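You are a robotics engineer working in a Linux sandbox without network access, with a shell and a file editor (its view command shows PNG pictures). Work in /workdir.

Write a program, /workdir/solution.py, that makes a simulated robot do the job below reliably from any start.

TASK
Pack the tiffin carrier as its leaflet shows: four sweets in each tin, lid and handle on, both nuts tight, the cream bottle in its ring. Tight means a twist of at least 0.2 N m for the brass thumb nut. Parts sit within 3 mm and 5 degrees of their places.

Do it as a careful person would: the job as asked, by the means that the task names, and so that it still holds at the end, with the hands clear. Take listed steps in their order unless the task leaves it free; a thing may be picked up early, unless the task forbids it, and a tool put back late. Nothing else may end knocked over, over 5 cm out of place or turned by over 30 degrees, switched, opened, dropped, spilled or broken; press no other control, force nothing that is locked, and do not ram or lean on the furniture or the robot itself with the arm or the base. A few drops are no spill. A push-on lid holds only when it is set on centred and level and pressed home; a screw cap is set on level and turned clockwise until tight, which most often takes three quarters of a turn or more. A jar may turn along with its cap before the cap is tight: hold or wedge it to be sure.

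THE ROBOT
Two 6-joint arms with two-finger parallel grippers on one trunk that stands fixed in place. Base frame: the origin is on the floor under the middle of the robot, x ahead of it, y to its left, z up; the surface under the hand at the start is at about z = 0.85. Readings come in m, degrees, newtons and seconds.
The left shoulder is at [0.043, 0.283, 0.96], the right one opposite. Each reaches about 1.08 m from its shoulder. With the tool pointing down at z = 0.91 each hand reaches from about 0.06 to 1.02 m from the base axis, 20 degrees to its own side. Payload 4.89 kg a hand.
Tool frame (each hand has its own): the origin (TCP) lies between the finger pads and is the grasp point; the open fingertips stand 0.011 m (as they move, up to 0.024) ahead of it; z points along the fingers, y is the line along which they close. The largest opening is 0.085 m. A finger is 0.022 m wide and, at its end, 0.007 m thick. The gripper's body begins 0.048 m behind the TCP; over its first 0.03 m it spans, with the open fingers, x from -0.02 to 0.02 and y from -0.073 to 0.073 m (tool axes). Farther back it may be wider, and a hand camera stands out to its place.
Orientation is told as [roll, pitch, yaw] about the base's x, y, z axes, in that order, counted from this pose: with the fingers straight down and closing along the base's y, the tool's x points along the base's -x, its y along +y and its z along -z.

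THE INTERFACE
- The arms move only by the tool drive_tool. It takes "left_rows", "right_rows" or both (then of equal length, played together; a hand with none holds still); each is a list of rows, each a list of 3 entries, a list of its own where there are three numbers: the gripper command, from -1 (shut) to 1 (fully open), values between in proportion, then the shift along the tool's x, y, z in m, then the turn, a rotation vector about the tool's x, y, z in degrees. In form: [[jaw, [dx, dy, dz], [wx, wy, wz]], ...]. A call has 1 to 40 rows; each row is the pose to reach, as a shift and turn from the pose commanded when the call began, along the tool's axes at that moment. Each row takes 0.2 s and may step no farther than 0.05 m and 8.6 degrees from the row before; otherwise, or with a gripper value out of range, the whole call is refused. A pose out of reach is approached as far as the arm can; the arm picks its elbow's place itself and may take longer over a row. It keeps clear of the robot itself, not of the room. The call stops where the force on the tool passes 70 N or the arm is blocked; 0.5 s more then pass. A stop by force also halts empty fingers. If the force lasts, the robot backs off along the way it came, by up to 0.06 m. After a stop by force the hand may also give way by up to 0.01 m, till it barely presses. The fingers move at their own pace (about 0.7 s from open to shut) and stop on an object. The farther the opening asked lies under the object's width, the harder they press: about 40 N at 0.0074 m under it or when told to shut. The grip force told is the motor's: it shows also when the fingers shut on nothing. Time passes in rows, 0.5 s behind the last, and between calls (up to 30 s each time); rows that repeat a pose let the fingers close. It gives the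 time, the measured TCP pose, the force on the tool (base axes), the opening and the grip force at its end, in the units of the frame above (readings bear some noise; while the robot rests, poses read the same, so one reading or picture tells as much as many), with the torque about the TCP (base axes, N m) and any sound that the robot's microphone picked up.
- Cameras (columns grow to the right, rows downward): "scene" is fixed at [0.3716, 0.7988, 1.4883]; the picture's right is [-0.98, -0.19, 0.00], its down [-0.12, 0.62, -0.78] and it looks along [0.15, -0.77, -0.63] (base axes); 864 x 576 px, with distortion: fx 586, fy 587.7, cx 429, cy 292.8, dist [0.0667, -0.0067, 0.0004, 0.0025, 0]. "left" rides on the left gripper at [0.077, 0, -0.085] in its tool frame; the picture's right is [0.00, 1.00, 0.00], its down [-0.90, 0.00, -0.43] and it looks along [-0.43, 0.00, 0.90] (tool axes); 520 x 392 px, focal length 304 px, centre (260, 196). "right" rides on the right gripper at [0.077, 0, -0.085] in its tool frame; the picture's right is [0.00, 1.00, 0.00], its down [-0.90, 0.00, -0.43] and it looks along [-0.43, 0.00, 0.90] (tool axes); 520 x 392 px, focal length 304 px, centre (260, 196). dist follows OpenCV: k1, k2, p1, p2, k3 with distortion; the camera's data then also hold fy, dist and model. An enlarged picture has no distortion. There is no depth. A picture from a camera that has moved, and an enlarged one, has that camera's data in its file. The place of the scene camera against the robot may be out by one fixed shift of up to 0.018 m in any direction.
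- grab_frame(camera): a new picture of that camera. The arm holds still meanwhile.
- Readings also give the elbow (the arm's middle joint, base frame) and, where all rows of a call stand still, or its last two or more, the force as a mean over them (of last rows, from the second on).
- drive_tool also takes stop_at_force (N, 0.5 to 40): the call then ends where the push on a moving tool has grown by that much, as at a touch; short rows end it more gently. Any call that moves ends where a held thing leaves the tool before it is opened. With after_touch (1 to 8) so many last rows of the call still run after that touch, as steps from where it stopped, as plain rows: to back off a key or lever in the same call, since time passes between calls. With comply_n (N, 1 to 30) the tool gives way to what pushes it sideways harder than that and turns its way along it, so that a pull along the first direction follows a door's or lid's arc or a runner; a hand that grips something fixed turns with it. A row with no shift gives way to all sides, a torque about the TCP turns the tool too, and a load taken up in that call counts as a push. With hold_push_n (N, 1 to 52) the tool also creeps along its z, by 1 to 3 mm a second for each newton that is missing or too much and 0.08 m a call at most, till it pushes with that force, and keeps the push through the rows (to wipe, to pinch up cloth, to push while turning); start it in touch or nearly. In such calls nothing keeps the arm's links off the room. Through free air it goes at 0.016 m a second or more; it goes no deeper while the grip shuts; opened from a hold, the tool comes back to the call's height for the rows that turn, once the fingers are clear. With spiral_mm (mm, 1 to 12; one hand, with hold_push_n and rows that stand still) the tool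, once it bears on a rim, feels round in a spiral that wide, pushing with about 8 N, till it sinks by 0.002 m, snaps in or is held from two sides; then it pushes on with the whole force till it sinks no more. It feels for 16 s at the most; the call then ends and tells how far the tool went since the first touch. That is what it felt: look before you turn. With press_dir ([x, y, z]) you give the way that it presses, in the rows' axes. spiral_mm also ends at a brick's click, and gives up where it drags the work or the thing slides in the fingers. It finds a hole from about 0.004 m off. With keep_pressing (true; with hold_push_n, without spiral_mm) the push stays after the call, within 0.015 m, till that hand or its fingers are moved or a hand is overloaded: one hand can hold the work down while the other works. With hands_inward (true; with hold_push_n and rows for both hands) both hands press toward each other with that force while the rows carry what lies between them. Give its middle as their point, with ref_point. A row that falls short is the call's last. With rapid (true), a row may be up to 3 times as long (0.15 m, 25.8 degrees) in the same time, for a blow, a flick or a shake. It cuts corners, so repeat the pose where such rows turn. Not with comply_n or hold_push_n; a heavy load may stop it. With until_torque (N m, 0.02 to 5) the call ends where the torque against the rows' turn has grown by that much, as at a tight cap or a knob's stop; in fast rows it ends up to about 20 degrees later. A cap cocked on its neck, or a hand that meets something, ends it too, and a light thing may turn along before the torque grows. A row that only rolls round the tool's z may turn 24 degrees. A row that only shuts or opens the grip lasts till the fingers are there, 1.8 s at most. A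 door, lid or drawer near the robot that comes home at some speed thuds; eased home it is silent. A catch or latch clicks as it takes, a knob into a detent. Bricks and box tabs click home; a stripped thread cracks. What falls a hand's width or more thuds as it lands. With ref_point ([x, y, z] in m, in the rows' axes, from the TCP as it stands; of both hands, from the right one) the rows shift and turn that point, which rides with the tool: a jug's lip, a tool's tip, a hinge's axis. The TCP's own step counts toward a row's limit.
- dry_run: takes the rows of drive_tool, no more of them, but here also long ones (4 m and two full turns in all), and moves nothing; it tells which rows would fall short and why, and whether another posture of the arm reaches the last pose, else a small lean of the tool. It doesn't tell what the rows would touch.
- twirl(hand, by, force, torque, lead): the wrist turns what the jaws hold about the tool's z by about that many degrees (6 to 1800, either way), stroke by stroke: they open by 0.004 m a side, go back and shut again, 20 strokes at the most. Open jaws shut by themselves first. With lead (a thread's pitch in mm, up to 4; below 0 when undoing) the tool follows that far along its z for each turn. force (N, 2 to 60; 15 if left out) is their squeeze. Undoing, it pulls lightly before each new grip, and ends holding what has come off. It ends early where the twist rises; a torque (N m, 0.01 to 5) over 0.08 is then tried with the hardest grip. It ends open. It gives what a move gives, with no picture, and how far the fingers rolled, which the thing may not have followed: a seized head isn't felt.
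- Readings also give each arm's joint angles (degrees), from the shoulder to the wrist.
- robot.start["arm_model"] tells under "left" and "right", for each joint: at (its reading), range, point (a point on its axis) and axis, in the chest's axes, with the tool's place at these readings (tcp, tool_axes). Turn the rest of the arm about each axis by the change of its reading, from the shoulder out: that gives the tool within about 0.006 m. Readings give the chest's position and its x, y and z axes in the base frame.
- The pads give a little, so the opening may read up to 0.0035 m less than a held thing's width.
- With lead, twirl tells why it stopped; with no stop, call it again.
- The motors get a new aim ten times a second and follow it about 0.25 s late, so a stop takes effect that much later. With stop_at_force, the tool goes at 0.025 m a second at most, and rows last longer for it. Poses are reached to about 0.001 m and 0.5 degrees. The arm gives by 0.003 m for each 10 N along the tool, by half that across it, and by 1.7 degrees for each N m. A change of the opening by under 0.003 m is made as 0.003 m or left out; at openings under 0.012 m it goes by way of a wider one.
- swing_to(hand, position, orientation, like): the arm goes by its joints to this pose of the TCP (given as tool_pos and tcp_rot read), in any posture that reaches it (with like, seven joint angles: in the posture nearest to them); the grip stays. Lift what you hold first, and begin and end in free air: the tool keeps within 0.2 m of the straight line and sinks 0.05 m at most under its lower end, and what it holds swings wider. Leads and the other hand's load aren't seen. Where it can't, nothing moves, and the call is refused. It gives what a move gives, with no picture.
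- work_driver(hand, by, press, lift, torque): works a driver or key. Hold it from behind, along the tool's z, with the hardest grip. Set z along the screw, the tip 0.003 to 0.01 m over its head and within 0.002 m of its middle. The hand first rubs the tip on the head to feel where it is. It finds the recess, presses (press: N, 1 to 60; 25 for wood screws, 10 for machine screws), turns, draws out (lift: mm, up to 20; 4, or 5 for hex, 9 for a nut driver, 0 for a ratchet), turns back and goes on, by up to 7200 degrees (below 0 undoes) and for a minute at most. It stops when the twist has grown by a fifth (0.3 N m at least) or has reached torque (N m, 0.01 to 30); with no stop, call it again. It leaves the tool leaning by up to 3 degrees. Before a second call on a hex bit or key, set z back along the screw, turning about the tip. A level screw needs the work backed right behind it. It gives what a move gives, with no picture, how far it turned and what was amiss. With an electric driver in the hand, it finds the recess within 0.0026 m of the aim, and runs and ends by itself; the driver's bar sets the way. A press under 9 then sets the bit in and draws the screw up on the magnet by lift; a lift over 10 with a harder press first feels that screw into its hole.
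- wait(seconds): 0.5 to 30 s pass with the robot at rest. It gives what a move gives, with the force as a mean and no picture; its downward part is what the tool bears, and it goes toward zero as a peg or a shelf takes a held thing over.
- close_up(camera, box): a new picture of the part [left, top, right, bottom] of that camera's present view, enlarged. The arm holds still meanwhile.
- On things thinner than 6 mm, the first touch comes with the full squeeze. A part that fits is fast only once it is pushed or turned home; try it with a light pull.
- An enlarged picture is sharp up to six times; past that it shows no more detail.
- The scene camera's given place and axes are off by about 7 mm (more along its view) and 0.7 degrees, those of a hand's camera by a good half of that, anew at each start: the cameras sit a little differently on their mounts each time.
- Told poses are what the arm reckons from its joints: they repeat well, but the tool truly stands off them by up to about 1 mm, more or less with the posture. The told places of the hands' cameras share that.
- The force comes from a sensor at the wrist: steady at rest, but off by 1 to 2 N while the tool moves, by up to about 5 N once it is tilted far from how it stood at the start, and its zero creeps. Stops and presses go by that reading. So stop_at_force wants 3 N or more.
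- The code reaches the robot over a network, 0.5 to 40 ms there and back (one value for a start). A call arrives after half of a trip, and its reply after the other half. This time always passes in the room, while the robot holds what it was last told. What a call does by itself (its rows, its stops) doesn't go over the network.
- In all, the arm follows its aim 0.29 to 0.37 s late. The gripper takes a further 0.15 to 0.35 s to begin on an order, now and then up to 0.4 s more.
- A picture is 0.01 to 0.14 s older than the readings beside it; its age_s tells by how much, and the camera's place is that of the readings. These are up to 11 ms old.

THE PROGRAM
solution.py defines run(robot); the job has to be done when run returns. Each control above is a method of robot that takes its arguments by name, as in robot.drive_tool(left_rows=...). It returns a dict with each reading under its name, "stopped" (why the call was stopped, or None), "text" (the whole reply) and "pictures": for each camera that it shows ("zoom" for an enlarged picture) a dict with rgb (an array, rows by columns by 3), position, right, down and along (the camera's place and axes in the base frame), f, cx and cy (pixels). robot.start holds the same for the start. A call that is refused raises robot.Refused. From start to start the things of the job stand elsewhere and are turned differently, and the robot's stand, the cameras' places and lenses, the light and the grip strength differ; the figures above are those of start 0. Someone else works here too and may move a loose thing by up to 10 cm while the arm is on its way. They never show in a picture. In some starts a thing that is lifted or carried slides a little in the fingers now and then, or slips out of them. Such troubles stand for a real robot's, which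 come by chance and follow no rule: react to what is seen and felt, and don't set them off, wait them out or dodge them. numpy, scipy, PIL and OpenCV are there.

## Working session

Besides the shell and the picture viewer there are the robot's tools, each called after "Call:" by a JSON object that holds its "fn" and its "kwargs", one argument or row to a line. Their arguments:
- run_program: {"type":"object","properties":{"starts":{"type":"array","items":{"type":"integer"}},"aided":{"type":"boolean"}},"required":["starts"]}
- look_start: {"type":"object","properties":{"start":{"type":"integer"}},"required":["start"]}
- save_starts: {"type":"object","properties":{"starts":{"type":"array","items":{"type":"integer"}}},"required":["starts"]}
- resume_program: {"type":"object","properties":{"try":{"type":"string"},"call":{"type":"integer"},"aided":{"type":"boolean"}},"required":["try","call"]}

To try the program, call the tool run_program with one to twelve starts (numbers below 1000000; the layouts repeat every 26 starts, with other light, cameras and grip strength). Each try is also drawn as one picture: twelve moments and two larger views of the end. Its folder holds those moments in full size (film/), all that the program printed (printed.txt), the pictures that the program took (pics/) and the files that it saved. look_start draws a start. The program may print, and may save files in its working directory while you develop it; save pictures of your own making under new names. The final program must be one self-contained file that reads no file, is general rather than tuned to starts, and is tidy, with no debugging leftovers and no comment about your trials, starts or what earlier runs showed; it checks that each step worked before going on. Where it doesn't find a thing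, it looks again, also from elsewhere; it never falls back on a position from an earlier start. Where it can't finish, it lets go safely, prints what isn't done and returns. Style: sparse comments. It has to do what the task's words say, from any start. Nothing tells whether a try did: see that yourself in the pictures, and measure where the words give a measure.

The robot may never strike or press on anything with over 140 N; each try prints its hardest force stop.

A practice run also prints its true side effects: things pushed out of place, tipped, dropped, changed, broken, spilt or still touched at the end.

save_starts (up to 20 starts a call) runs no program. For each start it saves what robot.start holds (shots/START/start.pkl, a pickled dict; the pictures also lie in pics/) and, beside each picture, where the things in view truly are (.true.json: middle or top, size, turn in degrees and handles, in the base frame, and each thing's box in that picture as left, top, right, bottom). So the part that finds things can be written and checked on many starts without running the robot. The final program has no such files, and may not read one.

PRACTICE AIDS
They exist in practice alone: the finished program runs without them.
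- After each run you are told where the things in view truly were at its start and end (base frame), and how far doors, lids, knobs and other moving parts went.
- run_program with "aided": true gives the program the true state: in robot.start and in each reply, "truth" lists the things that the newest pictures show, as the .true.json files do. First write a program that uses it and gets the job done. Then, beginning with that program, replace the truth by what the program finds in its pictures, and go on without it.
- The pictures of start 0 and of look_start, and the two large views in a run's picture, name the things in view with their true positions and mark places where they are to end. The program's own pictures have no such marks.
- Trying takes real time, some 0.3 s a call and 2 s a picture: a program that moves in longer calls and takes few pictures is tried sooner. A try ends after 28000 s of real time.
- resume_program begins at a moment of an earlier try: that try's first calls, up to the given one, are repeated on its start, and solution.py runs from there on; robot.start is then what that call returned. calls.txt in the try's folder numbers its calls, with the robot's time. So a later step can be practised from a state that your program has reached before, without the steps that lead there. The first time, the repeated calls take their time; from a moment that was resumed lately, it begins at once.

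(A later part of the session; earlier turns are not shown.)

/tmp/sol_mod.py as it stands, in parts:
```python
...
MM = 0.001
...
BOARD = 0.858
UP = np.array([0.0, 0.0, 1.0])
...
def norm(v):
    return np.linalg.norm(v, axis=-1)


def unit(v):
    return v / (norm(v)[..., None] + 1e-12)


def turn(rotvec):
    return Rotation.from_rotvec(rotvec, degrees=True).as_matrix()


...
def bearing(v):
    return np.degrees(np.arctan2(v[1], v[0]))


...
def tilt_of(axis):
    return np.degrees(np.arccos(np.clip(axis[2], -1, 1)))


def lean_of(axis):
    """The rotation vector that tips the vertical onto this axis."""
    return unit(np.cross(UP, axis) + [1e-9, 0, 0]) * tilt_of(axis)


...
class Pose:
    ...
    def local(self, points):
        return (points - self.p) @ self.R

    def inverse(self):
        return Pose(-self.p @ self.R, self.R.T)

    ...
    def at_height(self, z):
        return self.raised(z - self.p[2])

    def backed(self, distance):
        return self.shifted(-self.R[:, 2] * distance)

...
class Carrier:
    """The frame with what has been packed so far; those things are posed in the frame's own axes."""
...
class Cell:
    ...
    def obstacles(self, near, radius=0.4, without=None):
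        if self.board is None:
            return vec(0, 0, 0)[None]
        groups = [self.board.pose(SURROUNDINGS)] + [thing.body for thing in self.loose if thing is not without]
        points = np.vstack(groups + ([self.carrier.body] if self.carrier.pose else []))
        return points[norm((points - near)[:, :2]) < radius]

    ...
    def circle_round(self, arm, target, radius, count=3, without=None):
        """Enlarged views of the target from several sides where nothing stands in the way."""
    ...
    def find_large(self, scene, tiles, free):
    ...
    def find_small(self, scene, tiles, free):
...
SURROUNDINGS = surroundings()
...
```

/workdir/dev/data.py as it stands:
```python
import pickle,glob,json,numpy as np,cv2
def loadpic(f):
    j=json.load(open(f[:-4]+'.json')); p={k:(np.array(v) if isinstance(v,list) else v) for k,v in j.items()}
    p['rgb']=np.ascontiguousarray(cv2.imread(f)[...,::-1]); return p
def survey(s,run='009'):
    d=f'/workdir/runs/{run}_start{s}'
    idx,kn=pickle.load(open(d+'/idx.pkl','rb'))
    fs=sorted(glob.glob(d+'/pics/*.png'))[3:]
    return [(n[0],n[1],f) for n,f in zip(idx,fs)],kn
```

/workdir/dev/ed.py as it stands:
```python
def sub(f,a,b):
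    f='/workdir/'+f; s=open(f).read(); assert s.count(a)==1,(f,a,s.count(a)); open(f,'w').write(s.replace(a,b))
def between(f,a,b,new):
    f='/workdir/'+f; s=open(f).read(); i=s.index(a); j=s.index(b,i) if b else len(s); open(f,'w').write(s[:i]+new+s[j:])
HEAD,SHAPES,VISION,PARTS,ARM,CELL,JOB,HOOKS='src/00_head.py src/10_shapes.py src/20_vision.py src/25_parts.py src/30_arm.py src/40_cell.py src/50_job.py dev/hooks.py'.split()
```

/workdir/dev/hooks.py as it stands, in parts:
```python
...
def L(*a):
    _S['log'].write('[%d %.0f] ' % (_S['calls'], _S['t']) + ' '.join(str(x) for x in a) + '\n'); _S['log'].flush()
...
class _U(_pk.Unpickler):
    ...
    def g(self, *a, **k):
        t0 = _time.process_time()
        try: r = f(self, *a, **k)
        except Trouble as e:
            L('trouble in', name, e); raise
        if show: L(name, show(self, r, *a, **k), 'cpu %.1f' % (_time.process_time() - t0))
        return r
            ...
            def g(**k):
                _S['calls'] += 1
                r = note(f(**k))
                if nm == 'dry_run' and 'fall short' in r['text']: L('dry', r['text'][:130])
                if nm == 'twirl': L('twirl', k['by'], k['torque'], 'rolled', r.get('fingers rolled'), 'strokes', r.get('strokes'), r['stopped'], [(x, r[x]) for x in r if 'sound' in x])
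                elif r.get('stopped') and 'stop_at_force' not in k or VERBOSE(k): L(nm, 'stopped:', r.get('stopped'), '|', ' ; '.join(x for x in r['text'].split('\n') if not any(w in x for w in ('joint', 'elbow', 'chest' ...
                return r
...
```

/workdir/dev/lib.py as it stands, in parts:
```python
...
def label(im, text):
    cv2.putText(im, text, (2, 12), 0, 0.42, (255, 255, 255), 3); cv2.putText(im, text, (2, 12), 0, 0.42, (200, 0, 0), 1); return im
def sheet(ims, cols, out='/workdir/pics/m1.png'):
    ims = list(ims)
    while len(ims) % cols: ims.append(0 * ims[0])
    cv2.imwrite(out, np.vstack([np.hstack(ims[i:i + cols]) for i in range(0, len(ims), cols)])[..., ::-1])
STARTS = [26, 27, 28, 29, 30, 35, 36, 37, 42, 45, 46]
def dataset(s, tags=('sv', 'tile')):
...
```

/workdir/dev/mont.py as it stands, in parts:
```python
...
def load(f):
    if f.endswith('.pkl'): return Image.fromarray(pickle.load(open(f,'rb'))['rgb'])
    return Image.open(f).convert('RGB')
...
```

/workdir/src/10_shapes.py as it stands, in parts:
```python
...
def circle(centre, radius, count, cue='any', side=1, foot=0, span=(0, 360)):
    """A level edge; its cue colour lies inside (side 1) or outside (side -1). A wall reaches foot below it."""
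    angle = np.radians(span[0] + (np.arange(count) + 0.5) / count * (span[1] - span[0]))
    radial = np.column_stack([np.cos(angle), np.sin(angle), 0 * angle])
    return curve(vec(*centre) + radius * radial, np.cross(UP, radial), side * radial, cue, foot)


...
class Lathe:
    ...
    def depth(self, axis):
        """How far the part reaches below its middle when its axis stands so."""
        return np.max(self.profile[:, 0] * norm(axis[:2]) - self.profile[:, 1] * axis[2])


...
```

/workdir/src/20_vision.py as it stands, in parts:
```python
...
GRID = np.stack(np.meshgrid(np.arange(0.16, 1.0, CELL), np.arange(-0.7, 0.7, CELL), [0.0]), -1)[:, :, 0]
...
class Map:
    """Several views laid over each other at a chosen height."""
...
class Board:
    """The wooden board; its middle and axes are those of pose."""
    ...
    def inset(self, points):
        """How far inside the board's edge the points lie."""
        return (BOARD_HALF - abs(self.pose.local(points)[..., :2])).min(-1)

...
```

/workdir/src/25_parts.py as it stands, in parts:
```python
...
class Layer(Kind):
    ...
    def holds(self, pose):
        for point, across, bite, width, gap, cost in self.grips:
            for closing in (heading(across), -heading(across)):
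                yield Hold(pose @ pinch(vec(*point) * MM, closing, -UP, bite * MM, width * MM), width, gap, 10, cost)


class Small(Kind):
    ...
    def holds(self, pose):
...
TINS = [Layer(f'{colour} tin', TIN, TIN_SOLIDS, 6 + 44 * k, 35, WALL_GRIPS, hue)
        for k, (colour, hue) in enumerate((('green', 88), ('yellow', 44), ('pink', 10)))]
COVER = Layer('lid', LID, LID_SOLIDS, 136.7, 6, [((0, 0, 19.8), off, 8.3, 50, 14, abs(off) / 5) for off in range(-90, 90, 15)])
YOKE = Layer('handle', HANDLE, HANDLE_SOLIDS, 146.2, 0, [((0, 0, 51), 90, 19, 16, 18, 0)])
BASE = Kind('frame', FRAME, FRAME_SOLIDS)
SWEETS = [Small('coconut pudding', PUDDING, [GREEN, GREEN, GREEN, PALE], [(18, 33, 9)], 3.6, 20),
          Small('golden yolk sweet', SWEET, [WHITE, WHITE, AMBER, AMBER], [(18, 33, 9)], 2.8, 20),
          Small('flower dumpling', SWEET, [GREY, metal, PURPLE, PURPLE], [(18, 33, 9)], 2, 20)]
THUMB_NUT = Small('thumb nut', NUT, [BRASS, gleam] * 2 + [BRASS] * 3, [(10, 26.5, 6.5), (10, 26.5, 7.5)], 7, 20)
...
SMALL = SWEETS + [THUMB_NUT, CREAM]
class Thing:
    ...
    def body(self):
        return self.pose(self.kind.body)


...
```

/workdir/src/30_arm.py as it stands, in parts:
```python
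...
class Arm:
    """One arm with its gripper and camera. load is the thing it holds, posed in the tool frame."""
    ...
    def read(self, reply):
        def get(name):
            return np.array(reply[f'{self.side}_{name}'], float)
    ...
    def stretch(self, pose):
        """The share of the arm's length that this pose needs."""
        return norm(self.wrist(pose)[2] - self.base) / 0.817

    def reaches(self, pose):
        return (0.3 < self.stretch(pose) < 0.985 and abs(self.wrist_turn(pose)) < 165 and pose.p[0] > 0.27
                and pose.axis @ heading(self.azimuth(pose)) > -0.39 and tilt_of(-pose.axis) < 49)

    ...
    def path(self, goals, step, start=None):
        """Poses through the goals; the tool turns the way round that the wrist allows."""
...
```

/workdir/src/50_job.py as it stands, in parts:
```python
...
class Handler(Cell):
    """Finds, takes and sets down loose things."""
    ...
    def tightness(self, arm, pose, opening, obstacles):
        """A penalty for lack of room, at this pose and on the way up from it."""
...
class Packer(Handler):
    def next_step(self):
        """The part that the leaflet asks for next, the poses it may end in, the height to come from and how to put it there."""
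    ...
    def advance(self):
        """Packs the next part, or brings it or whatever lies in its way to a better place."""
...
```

```bash
cd /workdir/dev; python3 - <<'E'
from ed import *
between(HOOKS,"    who = _sys._getframe(1).f_code.co_name\n    if who == 'fit_large' and","        L(' fit'","""    names = [_sys._getframe(i).f_code.co_name for i in (1, 2, 3)]
    if 'fit_large' in names and a[1:] != ((1.5, 0.8),): return pose, share
    who = [n for n in names if n not in ('fit_large', '<listcomp>')][0]
    if who not in ('best_guess', '__init__'):
""")
E
cat > states.py <<'E'
"""collects surveyed layouts into layouts.pkl"""
from lib import *
import base64, zlib, re
def plain_things(run):
    f = sorted(glob.glob(f'/workdir/runs/{run}/state_*.txt'))[0]
    def rich(o):
        t = o[0]
        if t == 'K': return o[1]
        if t in 'RC': return None
        if t == 'O': return rich(o[2])
        if t == 'D': return {k: rich(v) for k, v in o[1]}
        if t == 'L': return [rich(v) for v in o[1]]
        if t == 'A': return np.array(o[1])
        return o[1]
    s = rich(pickle.loads(zlib.decompress(base64.b64decode(open(f).read()))))
    P = lambda d: (d['p'], d['R'])
    return dict(board=P(s['board']['pose']), frame=P(s['carrier']['pose']), loose=[(t['kind'], P(t['pose']), t['score']) for t in s['loose']])
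if __name__ == '__main__':
    out = pickle.load(open('layouts.pkl', 'rb')) if os.path.exists('layouts.pkl') else {}
    for d in sorted(glob.glob('/workdir/runs/0[2-9]*')):
        run = os.path.basename(d); s = int(run.split('start')[1]) % 26
        if int(run[:3]) >= 23 and glob.glob(d + '/state_*.txt'):
            o = plain_things(run)
            if sum('tin' in k for k, _, _ in o['loose']) == 3: out[s] = o
    for s in STARTS:
        if s % 26 in out: continue
        ds, known = dataset(s); c = object.__new__(Cell); c.carrier = Carrier(); scene = Map(ds['sv']); c.board = Board(scene); c.loose = []
        free = (c.board.inset(GRID) > -0.12) & (abs(c.board.pose.local(GRID)[..., 0]) < 0.235)
        c.find_large(scene, ds['tile'], free); c.find_small(scene, ds['tile'], free)
        P = lambda q: (q.p, q.R)
        out[s % 26] = dict(board=P(c.board.pose), frame=P(c.carrier.pose), loose=[(t.kind.name, P(t.pose), t.score) for t in c.loose])
    pickle.dump(out, open('layouts.pkl', 'wb'))
    for s in sorted(out):
        by = collections.defaultdict(list)
        for k, (p, R), sc in out[s]['loose']:
            if sc > .22 and 'tin' not in k: by[k[:3]].append('%.0f' % (sc * 100) + ('/%.0f' % tilt_of(R[:, 2])) * int(R[2, 2] < .998))
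        print(s, ' | '.join(k + ' ' + ' '.join(v) for k, v in sorted(by.items())))
E
export OMP_NUM_THREADS=1 OPENBLAS_NUM_THREADS=1; time python3 states.py
```

```text
0 coc 58 56 71/29 64/25 | cre 52 | flo 55 60 56 40 | gol 47/24 50 43 41 | han 100 | lid 100 | thu 59 27/90
1 coc 52 53 50 51 | cre 66 | flo 61 42 61/24 32/85 | gol 47 44 54 28/86 | han 100 | lid 100 | thu 55 48/48
2 coc 59 54 62/19 53 | cre 63 | flo 54 51 60/23 41 | gol 47 48 43 26/88 26/89 | han 100 | lid 100 | thu 54 54
3 coc 55 57 55 57/24 | cre 59 | flo 54 58 46 39/83 | gol 44 42 52 44 23/89 | han 100 | lid 100 | thu 60 56
4 coc 48 50 52 46 | cre 68 | flo 55 46 47 59/25 | gol 50 47/25 48 48 | han 100 | lid 100 | thu 50 23/84
7 coc 57 58 56 51 | cre 33 | flo 55 58 57 42 | gol 47 42 47/25 42 | han 100 | lid 100 | thu 53 52
9 coc 62 55 55 55 | cre 56 | flo 59 47 41 63/23 | gol 43 46 46 34/83 22/83 26/89 | han 100 | lid 100 | thu 42 23/42
10 coc 51 48 55 58 | cre 64 | flo 53 52 36 34/84 | gol 49/26 46 48 45 24/88 | han 100 | lid 100/9 | thu 60 59
11 coc 68 64 66 62/20 | cre 79 | flo 60 54 54 59/23 | gol 57 50 54 50 22/90 24/84 | han 100 | lid 100 | thu 62 61
15 coc 50 56 51 63/24 | cre 81 | flo 56 56 46 62/25 | gol 55/28 49 48/24 48 | han 100 | lid 100 | thu 62 60/16
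16 coc 53 58 63 29/79 | cre 81 | flo 56 54 64/23 33/86 | gol 49 51 49 48 25/87 25/19 | han 100 | lid 100 | thu 59 63
19 coc 58 59 56 40/85 | cre 63 | flo 58 43 46 40 | gol 48 46 45 47 23/89 | han 100 | lid 100 | thu 62 64/47
20 coc 54 53 47 59/24 | cre 76 27/86 | flo 56 38 46 56/27 | gol 50 40 41 39 | han 100 | lid 100 | thu 54 54
22 coc 59 64 59 58 | cre 70 | flo 59 60 53 39 | gol 45 47 54 46 | han 100 | lid 100 | thu 51 49/47
real	5m14.350s
user	5m8.146s
sys	0m3.174s
```

```bash
cd /workdir/dev; ls -la layouts.pkl; cat > plan.py <<'E'
"""plan.py [layouts]: runs the planner on surveyed layouts with vision and physics stubbed out"""
from lib import *
KINDS = {k.name: k for k in SMALL + TINS + [COVER, YOKE, BASE]}
class Fake:
    def __init__(s, layout): s.start = pickle.load(open(f'/workdir/shots/{layout}/start.pkl', 'rb'))
    def dry_run(s, **k): return {'text': ''}
T = [0.0]; LOG = []
def play(self, poses, free=True, **o):
    self.aim = self.pose = poses[-1]; T[0] += .2 * len(poses) + .5; return None
def grip(self, o): self.opening = o; self.width = max(o, self.hold.width if self.load else 0); T[0] += 1.5
def take(self, kind, pose, hold, tighter):
    self.hold, self.load = hold, Thing(kind, self.pose.inverse() @ pose); self.grip(hold.shut)
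Arm.play, Arm.grip, Arm.take = play, grip, take
Arm.regard_load = lambda s: None; Arm.look_at = lambda s, *a, **k: None; Arm.twirl = lambda s, a, t: (0, True); Arm.empty = lambda s: False
Carrier.measure = lambda s, views, *a: None if views else LOG.append('NOVIEW')
S.fit = lambda shape, start, *a, **k: (start, 1.0)
S.best_guess = lambda kind, g, *a, **k: Thing(kind, g[0][0], .5)
def inspect(self, arm, thing):
    n = len(self.circle_round(arm, thing.middle, thing.kind.radius + 25 * MM, without=thing))
    if n < 3: LOG.append(f'views{n}')
    return thing.score > 0
Handler.inspect = inspect
_aside = Handler.set_aside
def aside(self, arm):
    _aside(self, arm); t = self.loose[-1]; tilt = t.pose.tilt
    LOG.append('aside(%.0f,tool%.0f,gap%.0f)' % (tilt, tilt_of(-arm.pose.axis), (t.body[:, 2].min() - BOARD) * 1e3))
    if t.kind.small:
        ax = UP if tilt < 30 else turn(unit(lean_of(t.pose.axis)) * 86) @ UP
        t.pose = Pose([*t.pose.p[:2], BOARD + t.kind.shape.depth(ax)], turn(lean_of(ax)))
    else: t.pose = t.pose.at_height(BOARD)
Handler.set_aside = aside
_seek = Handler.seek
def seek(self, *a):
    arm, thing, hold = _seek(self, *a)
    LOG.append('|%s%s' % (thing.kind.name[:3], arm.side[0].upper()) + ('(%.0f,tool%.0f)' % (thing.pose.tilt, tilt_of(-hold.pose.axis))) * int(thing.pose.tilt > 4) + (' c%.0f' % hold.cost) * int(hold.cost > 3))
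    return arm, thing, hold
Handler.seek = seek
def build(layout, data):
    p = Packer(Fake(layout)); p.board = object.__new__(Board); p.board.pose = Pose(*data['board']); p.carrier.pose = Pose(*data['frame'])
    for name, kind in KINDS.items():
        n = 4 if kind in SWEETS else 2 if kind is THUMB_NUT else 1
        for _, P, sc in sorted([t for t in data['loose'] if t[0] == name], key=lambda t: -t[2])[:n]: p.loose.append(Thing(kind, Pose(*P), max(sc, .4)))
    for a in p.arms: a.aim = a.pose = a.home
    return p
if __name__ == '__main__':
    D = pickle.load(open('layouts.pkl', 'rb'))
    for layout in [int(a) for a in sys.argv[1:]] or sorted(D):
        p = build(layout, D[layout]); LOG.clear(); T[0] = 0; t0 = time.process_time()
        try:
            for _ in range(40):
                if p.next_step() is None: break
                p.advance()
            else: LOG.append('LOOP')
        except Trouble as e: LOG.append('TROUBLE ' + str(e))
        print(layout, '%.0fs cpu%.0f' % (T[0], time.process_time() - t0), ' '.join(LOG).replace(' |', '|'), flush=True)
E
export OMP_NUM_THREADS=1 OPENBLAS_NUM_THREADS=1; (timeout 550 python3 plan.py 0 1 2 3 4 7 9 > /tmp/a.txt 2>&1 &) ; timeout 550 python3 plan.py 10 11 15 16 19 20 22 > /tmp/b.txt 2>&1; sleep 15; cat /tmp/a.txt /tmp/b.txt
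```

```text
-rw-r--r-- 1 agent agent 76955 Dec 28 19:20 layouts.pkl
0 872s cpu47 |greL|cocR|cocR|cocR(25,tool25) aside(0,tool0,gap-1)|cocL|cocR(29,tool30) aside(0,tool1,gap-1)|cocL|yelL|golR|golR|golR|golR(24,tool10) c5 aside(0,tool14,gap-1)|golL|pinR|floR|floR|floR|floR|lidL|hanR|thuL|thuR(90,tool25) c25 aside(86,tool21,gap-1)|thuR(86,tool30) c19 aside(10,tool46,gap-1)|thuR|creL
1 876s cpu52 |greL|cocR|cocR|cocR|cocR|yelL|golR|golR|golR|golR(86,tool20) c22 aside(20,tool47,gap-1)|golL|pinR|floR|floR c6|floR(24,tool15) aside(0,tool9,gap-1)|floL|floR(85,tool10) c25 aside(86,tool12,gap-1)|floL(86,tool20) c22 aside(20,tool47,gap-1)|floR|lidL|hanR|thuL|thuR(48,tool30) c12 aside(0,tool18,gap-1)|thuR|creL
2 790s cpu57 |greL c7|cocR|cocR|cocR|cocR(19,tool20) aside(0,tool1,gap-1)|cocR|yelR|golR|golR|golR|golR(89,tool10) c29 aside(86,tool7,gap-1)|golR(86,tool30) c19 aside(10,tool46,gap-1)|golR|pinR|floR|floR|floR|floR(23,tool25) aside(0,tool2,gap-1)|floR|lidL|hanR|thuR|thuR|creR
3 317s cpu15 |greL|cocR|cocR|cocR|cocR(24,tool25) aside(0,tool1,gap-1)|cocR|yelL|golR|golR|golR TROUBLE no golden yolk sweet was found that can be taken
4 514s cpu35 |greL|cocR|cocR|cocR|cocR|yelL|golR|golR|golR|golR(25,tool10) c5 aside(0,tool15,gap-1)|golR|pinR|floR|floR|floR(25,tool15) c3 aside(0,tool10,gap-1)|floR TROUBLE no flower dumpling was found that can be taken
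7 751s cpu25 |greL|cocR|cocR|cocR|cocR|yelL|golR|golR|golR|golR(25,tool10) c5 aside(0,tool15,gap-1)|golL|pinR|floR|floR|floR|floR|lidL|hanR|thuL|thuR|creL
9 511s cpu30 |greL|cocR|cocR|cocR|cocR|yelR|golR c30 aside(0,tool0,gap-1)|golR|golR|golR|golR(83,tool20) c21 aside(15,tool48,gap-1)|golR|pinR|floR|floR|floR(23,tool5) c12 aside(0,tool28,gap-1)|floR TROUBLE no flower dumpling was found that can be taken
10 629s cpu42 |greL|cocL|cocR|cocR|cocR|yelL|golR|golR|golR|golR(26,tool25) c4 aside(0,tool1,gap-1)|golL|pinR|floR|floR|floR|floR(84,tool10) c25 aside(86,tool12,gap-1)|floL(86,tool45) c14 aside(0,tool41,gap-1)|floR|lidL(9,tool9) TROUBLE no handle was found that can be taken
11 789s cpu26 |greL c3|cocR|cocL|cocR|cocR(20,tool20) aside(0,tool0,gap-1)|cocL|yelL|golR|golR|golR|golR|pinR|floL|floR|floR|floR(23,tool5) c12 aside(0,tool28,gap-1)|floL|lidL|hanL|thuL|thuR|creL
15 835s cpu60 |greL|cocR|cocR|cocR|cocR(24,tool5) c10 aside(0,tool19,gap-1)|cocR|yelL|golR|golR|golR(24,tool15) aside(0,tool9,gap-1)|golL|golR(28,tool0) c12 aside(0,tool28,gap-1)|golR|pinR|floR|floR|floR|floR(25,tool5) c13 aside(0,tool30,gap-1)|floR|lidL|hanR|thuR|thuR(16,tool4) c12 aside(0,tool16,gap-1)|thuR|creR
16 793s cpu39 |greL|cocL|cocR|cocR|cocR(79,tool25) c18 aside(10,tool44,gap-1)|cocL|yelL|golR|golR|golR|golR|pinR|floR|floR|floR(23,tool10) c4 aside(0,tool13,gap-1)|floL|floR(86,tool25) c21 aside(15,tool46,gap-1)|floL|lidL|hanL|thuR|thuL|creL
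19 775s cpu38 |greL|cocR|cocR|cocR|cocR(85,tool45) c13 aside(0,tool40,gap-1)|cocL|yelL|golR|golR|golR|golR|pinR|floR|floR|floR|floR|lidL|hanR|thuL|thuL(47,tool45) c7 aside(0,tool2,gap-1)|thuR|creR
20 522s cpu33 |greL(4,tool4)|cocR|cocR|cocR|cocR(24,tool25) aside(0,tool1,gap-1)|cocR|yelL|golR|golR|golR|golR|pinR|floR|floR|floR(27,tool10) c6 aside(0,tool17,gap-1)|floL TROUBLE no flower dumpling was found that can be taken
22 722s cpu27 |greL|cocR|cocR|cocR|cocR|yelL|golR|golR|golR|golR|pinR|floR|floR|floR|floR|lidL|hanL|thuL|thuR(47,tool40) c8 aside(0,tool7,gap-1)|thuL|creL
```

```bash
cd /workdir/dev; cat > why.py <<'E'
from plan import *
def draw(p, mark=None):
    im = np.full((330, 560, 3), 255, np.uint8)
    def px(P): return np.column_stack([280 - P[:, 1] * 500, 330 - (P[:, 0] - .2) * 450]).astype(int)
    for u in px(p.board.pose(SURROUNDINGS[SURROUNDINGS[:, 2] < .03])): cv2.circle(im, tuple(map(int, u)), 0, (150, 100, 50))
    for t in p.loose + [None]:
        col = (0, 0, 0) if t is None else (255, 0, 0) if t is mark else dict(coc=(0, 160, 0), gol=(230, 170, 0), flo=(150, 0, 200), thu=(120, 100, 0)).get(t.kind.name[:3], (0, 100, 255))
        for u in px(p.carrier.body if t is None else t.body): cv2.circle(im, tuple(map(int, u)), 0, col)
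    return im
if __name__ == '__main__':
  D = pickle.load(open('layouts.pkl', 'rb')); ims = []
  for layout in [int(a) for a in sys.argv[1:]]:
    p = build(layout, D[layout])
    try:
        for _ in range(40):
            if p.next_step() is None: break
            p.advance()
    except Trouble as e:
        kind = p.next_step()[0]; t = [t for t in p.loose if t.kind is kind][0]
        print(layout, e, t.pose.p * 1e3, 'tilt %.0f dir %.0f' % (t.pose.tilt, bearing(t.pose.axis)), 'inset %.0f' % (p.board.inset(t.pose.p) * 1e3))
        obs = p.obstacles(t.middle, without=t)
        for arm in p.arms:
            hs = list(kind.holds(t.pose)); ok = [h for h in hs if arm.reaches(h.pose.backed(.05))]
            print('  ', arm.side, len(hs), 'reach', len(ok), 'stretch %.3f' % min(arm.stretch(h.pose.backed(.05)) for h in hs), 'free', sum(p.tightness(arm, h.pose, h.open, obs) < np.inf for h in hs), 'both', sum(p.tightness(arm, h.pose, h.open, obs) < np.inf for h in ok))
        print('   near', sorted((round(float(norm(o.middle - t.middle)) * 1e3), o.kind.name[:3]) for o in p.loose if o is not t)[:3], 'carrier', p.carrier.pose.p[:2] * 1e3)
        ims.append(label(draw(p, t), str(layout)))
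  if ims: sheet(ims, 3)
E
export OMP_NUM_THREADS=1 OPENBLAS_NUM_THREADS=1; python3 why.py 3 4 9 10 20
```

```text
3 no golden yolk sweet was found that can be taken [ 863.46 -313.7   862.99] tilt 0 dir -12 inset -44
   left 288 reach 0 stretch 1.221 free 0 both 0
   right 288 reach 264 stretch 0.889 free 0 both 0
   near [(71, 'flo'), (85, 'flo'), (146, 'flo')] carrier [715.47 -19.98]
4 no flower dumpling was found that can be taken [ 761.34 -361.61  863.2 ] tilt 0 dir -25 inset -42
   left 288 reach 0 stretch 1.176 free 0 both 0
   right 288 reach 264 stretch 0.764 free 0 both 0
   near [(291, 'han'), (485, 'cre'), (502, 'thu')] carrier [614.55 -70.39]
9 no flower dumpling was found that can be taken [ 866.26 -417.93  862.58] tilt 0 dir 12 inset -46
   left 288 reach 0 stretch 1.312 free 0 both 0
   right 288 reach 264 stretch 0.884 free 0 both 0
   near [(191, 'han'), (494, 'thu'), (537, 'thu')] carrier [ 715.21 -120.14]
10 no handle was found that can be taken [ 434.44 -130.2   859.24] tilt 0 dir -138 inset 45
   left 2 reach 2 stretch 0.741 free 0 both 0
   right 2 reach 2 stretch 0.527 free 0 both 0
   near [(49, 'cre'), (98, 'thu'), (202, 'thu')] carrier [614.46 -20.46]
20 no flower dumpling was found that can be taken [ 813.83 -362.53  862.88] tilt 0 dir -18 inset -45
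   left 288 reach 0 stretch 1.220 free 0 both 0
   right 288 reach 264 stretch 0.825 free 0 both 0
   near [(378, 'han'), (507, 'thu'), (578, 'thu')] carrier [663.72 -69.66]
```

View /workdir/pics/m1.png

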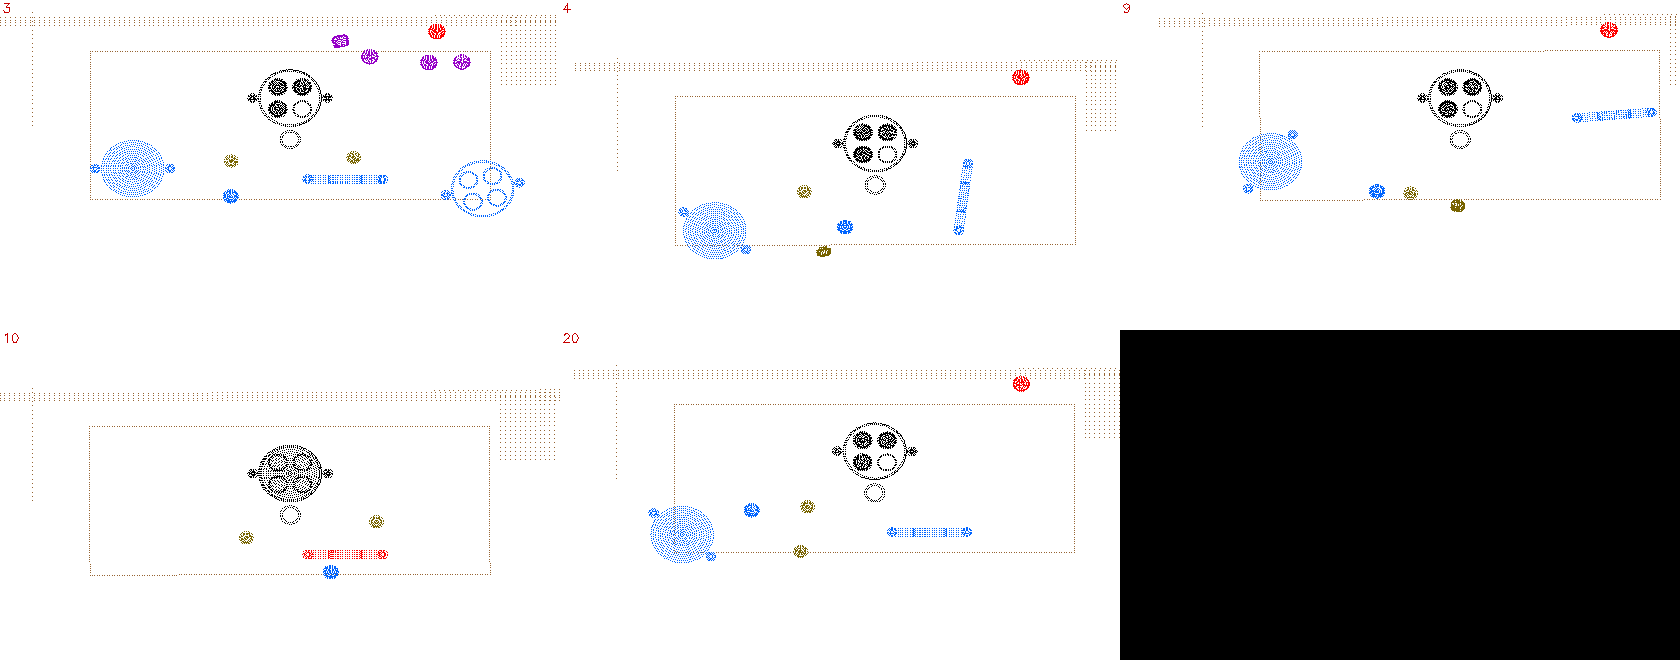

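```bash
cd /workdir; python3 - <<'E'
import cv2,numpy as np
ims=[cv2.imread(f'shots/{s}/pics/000_scene.png') for s in (4,20)]
ims2=[cv2.resize(cv2.imread(f'shots/{s}/pics/000_right.png'),(864,651)) for s in (4,20)]
cv2.imwrite('pics/m1.png',np.vstack([np.hstack(ims),np.hstack(ims2)]))
E
```

```text
(no output)
```

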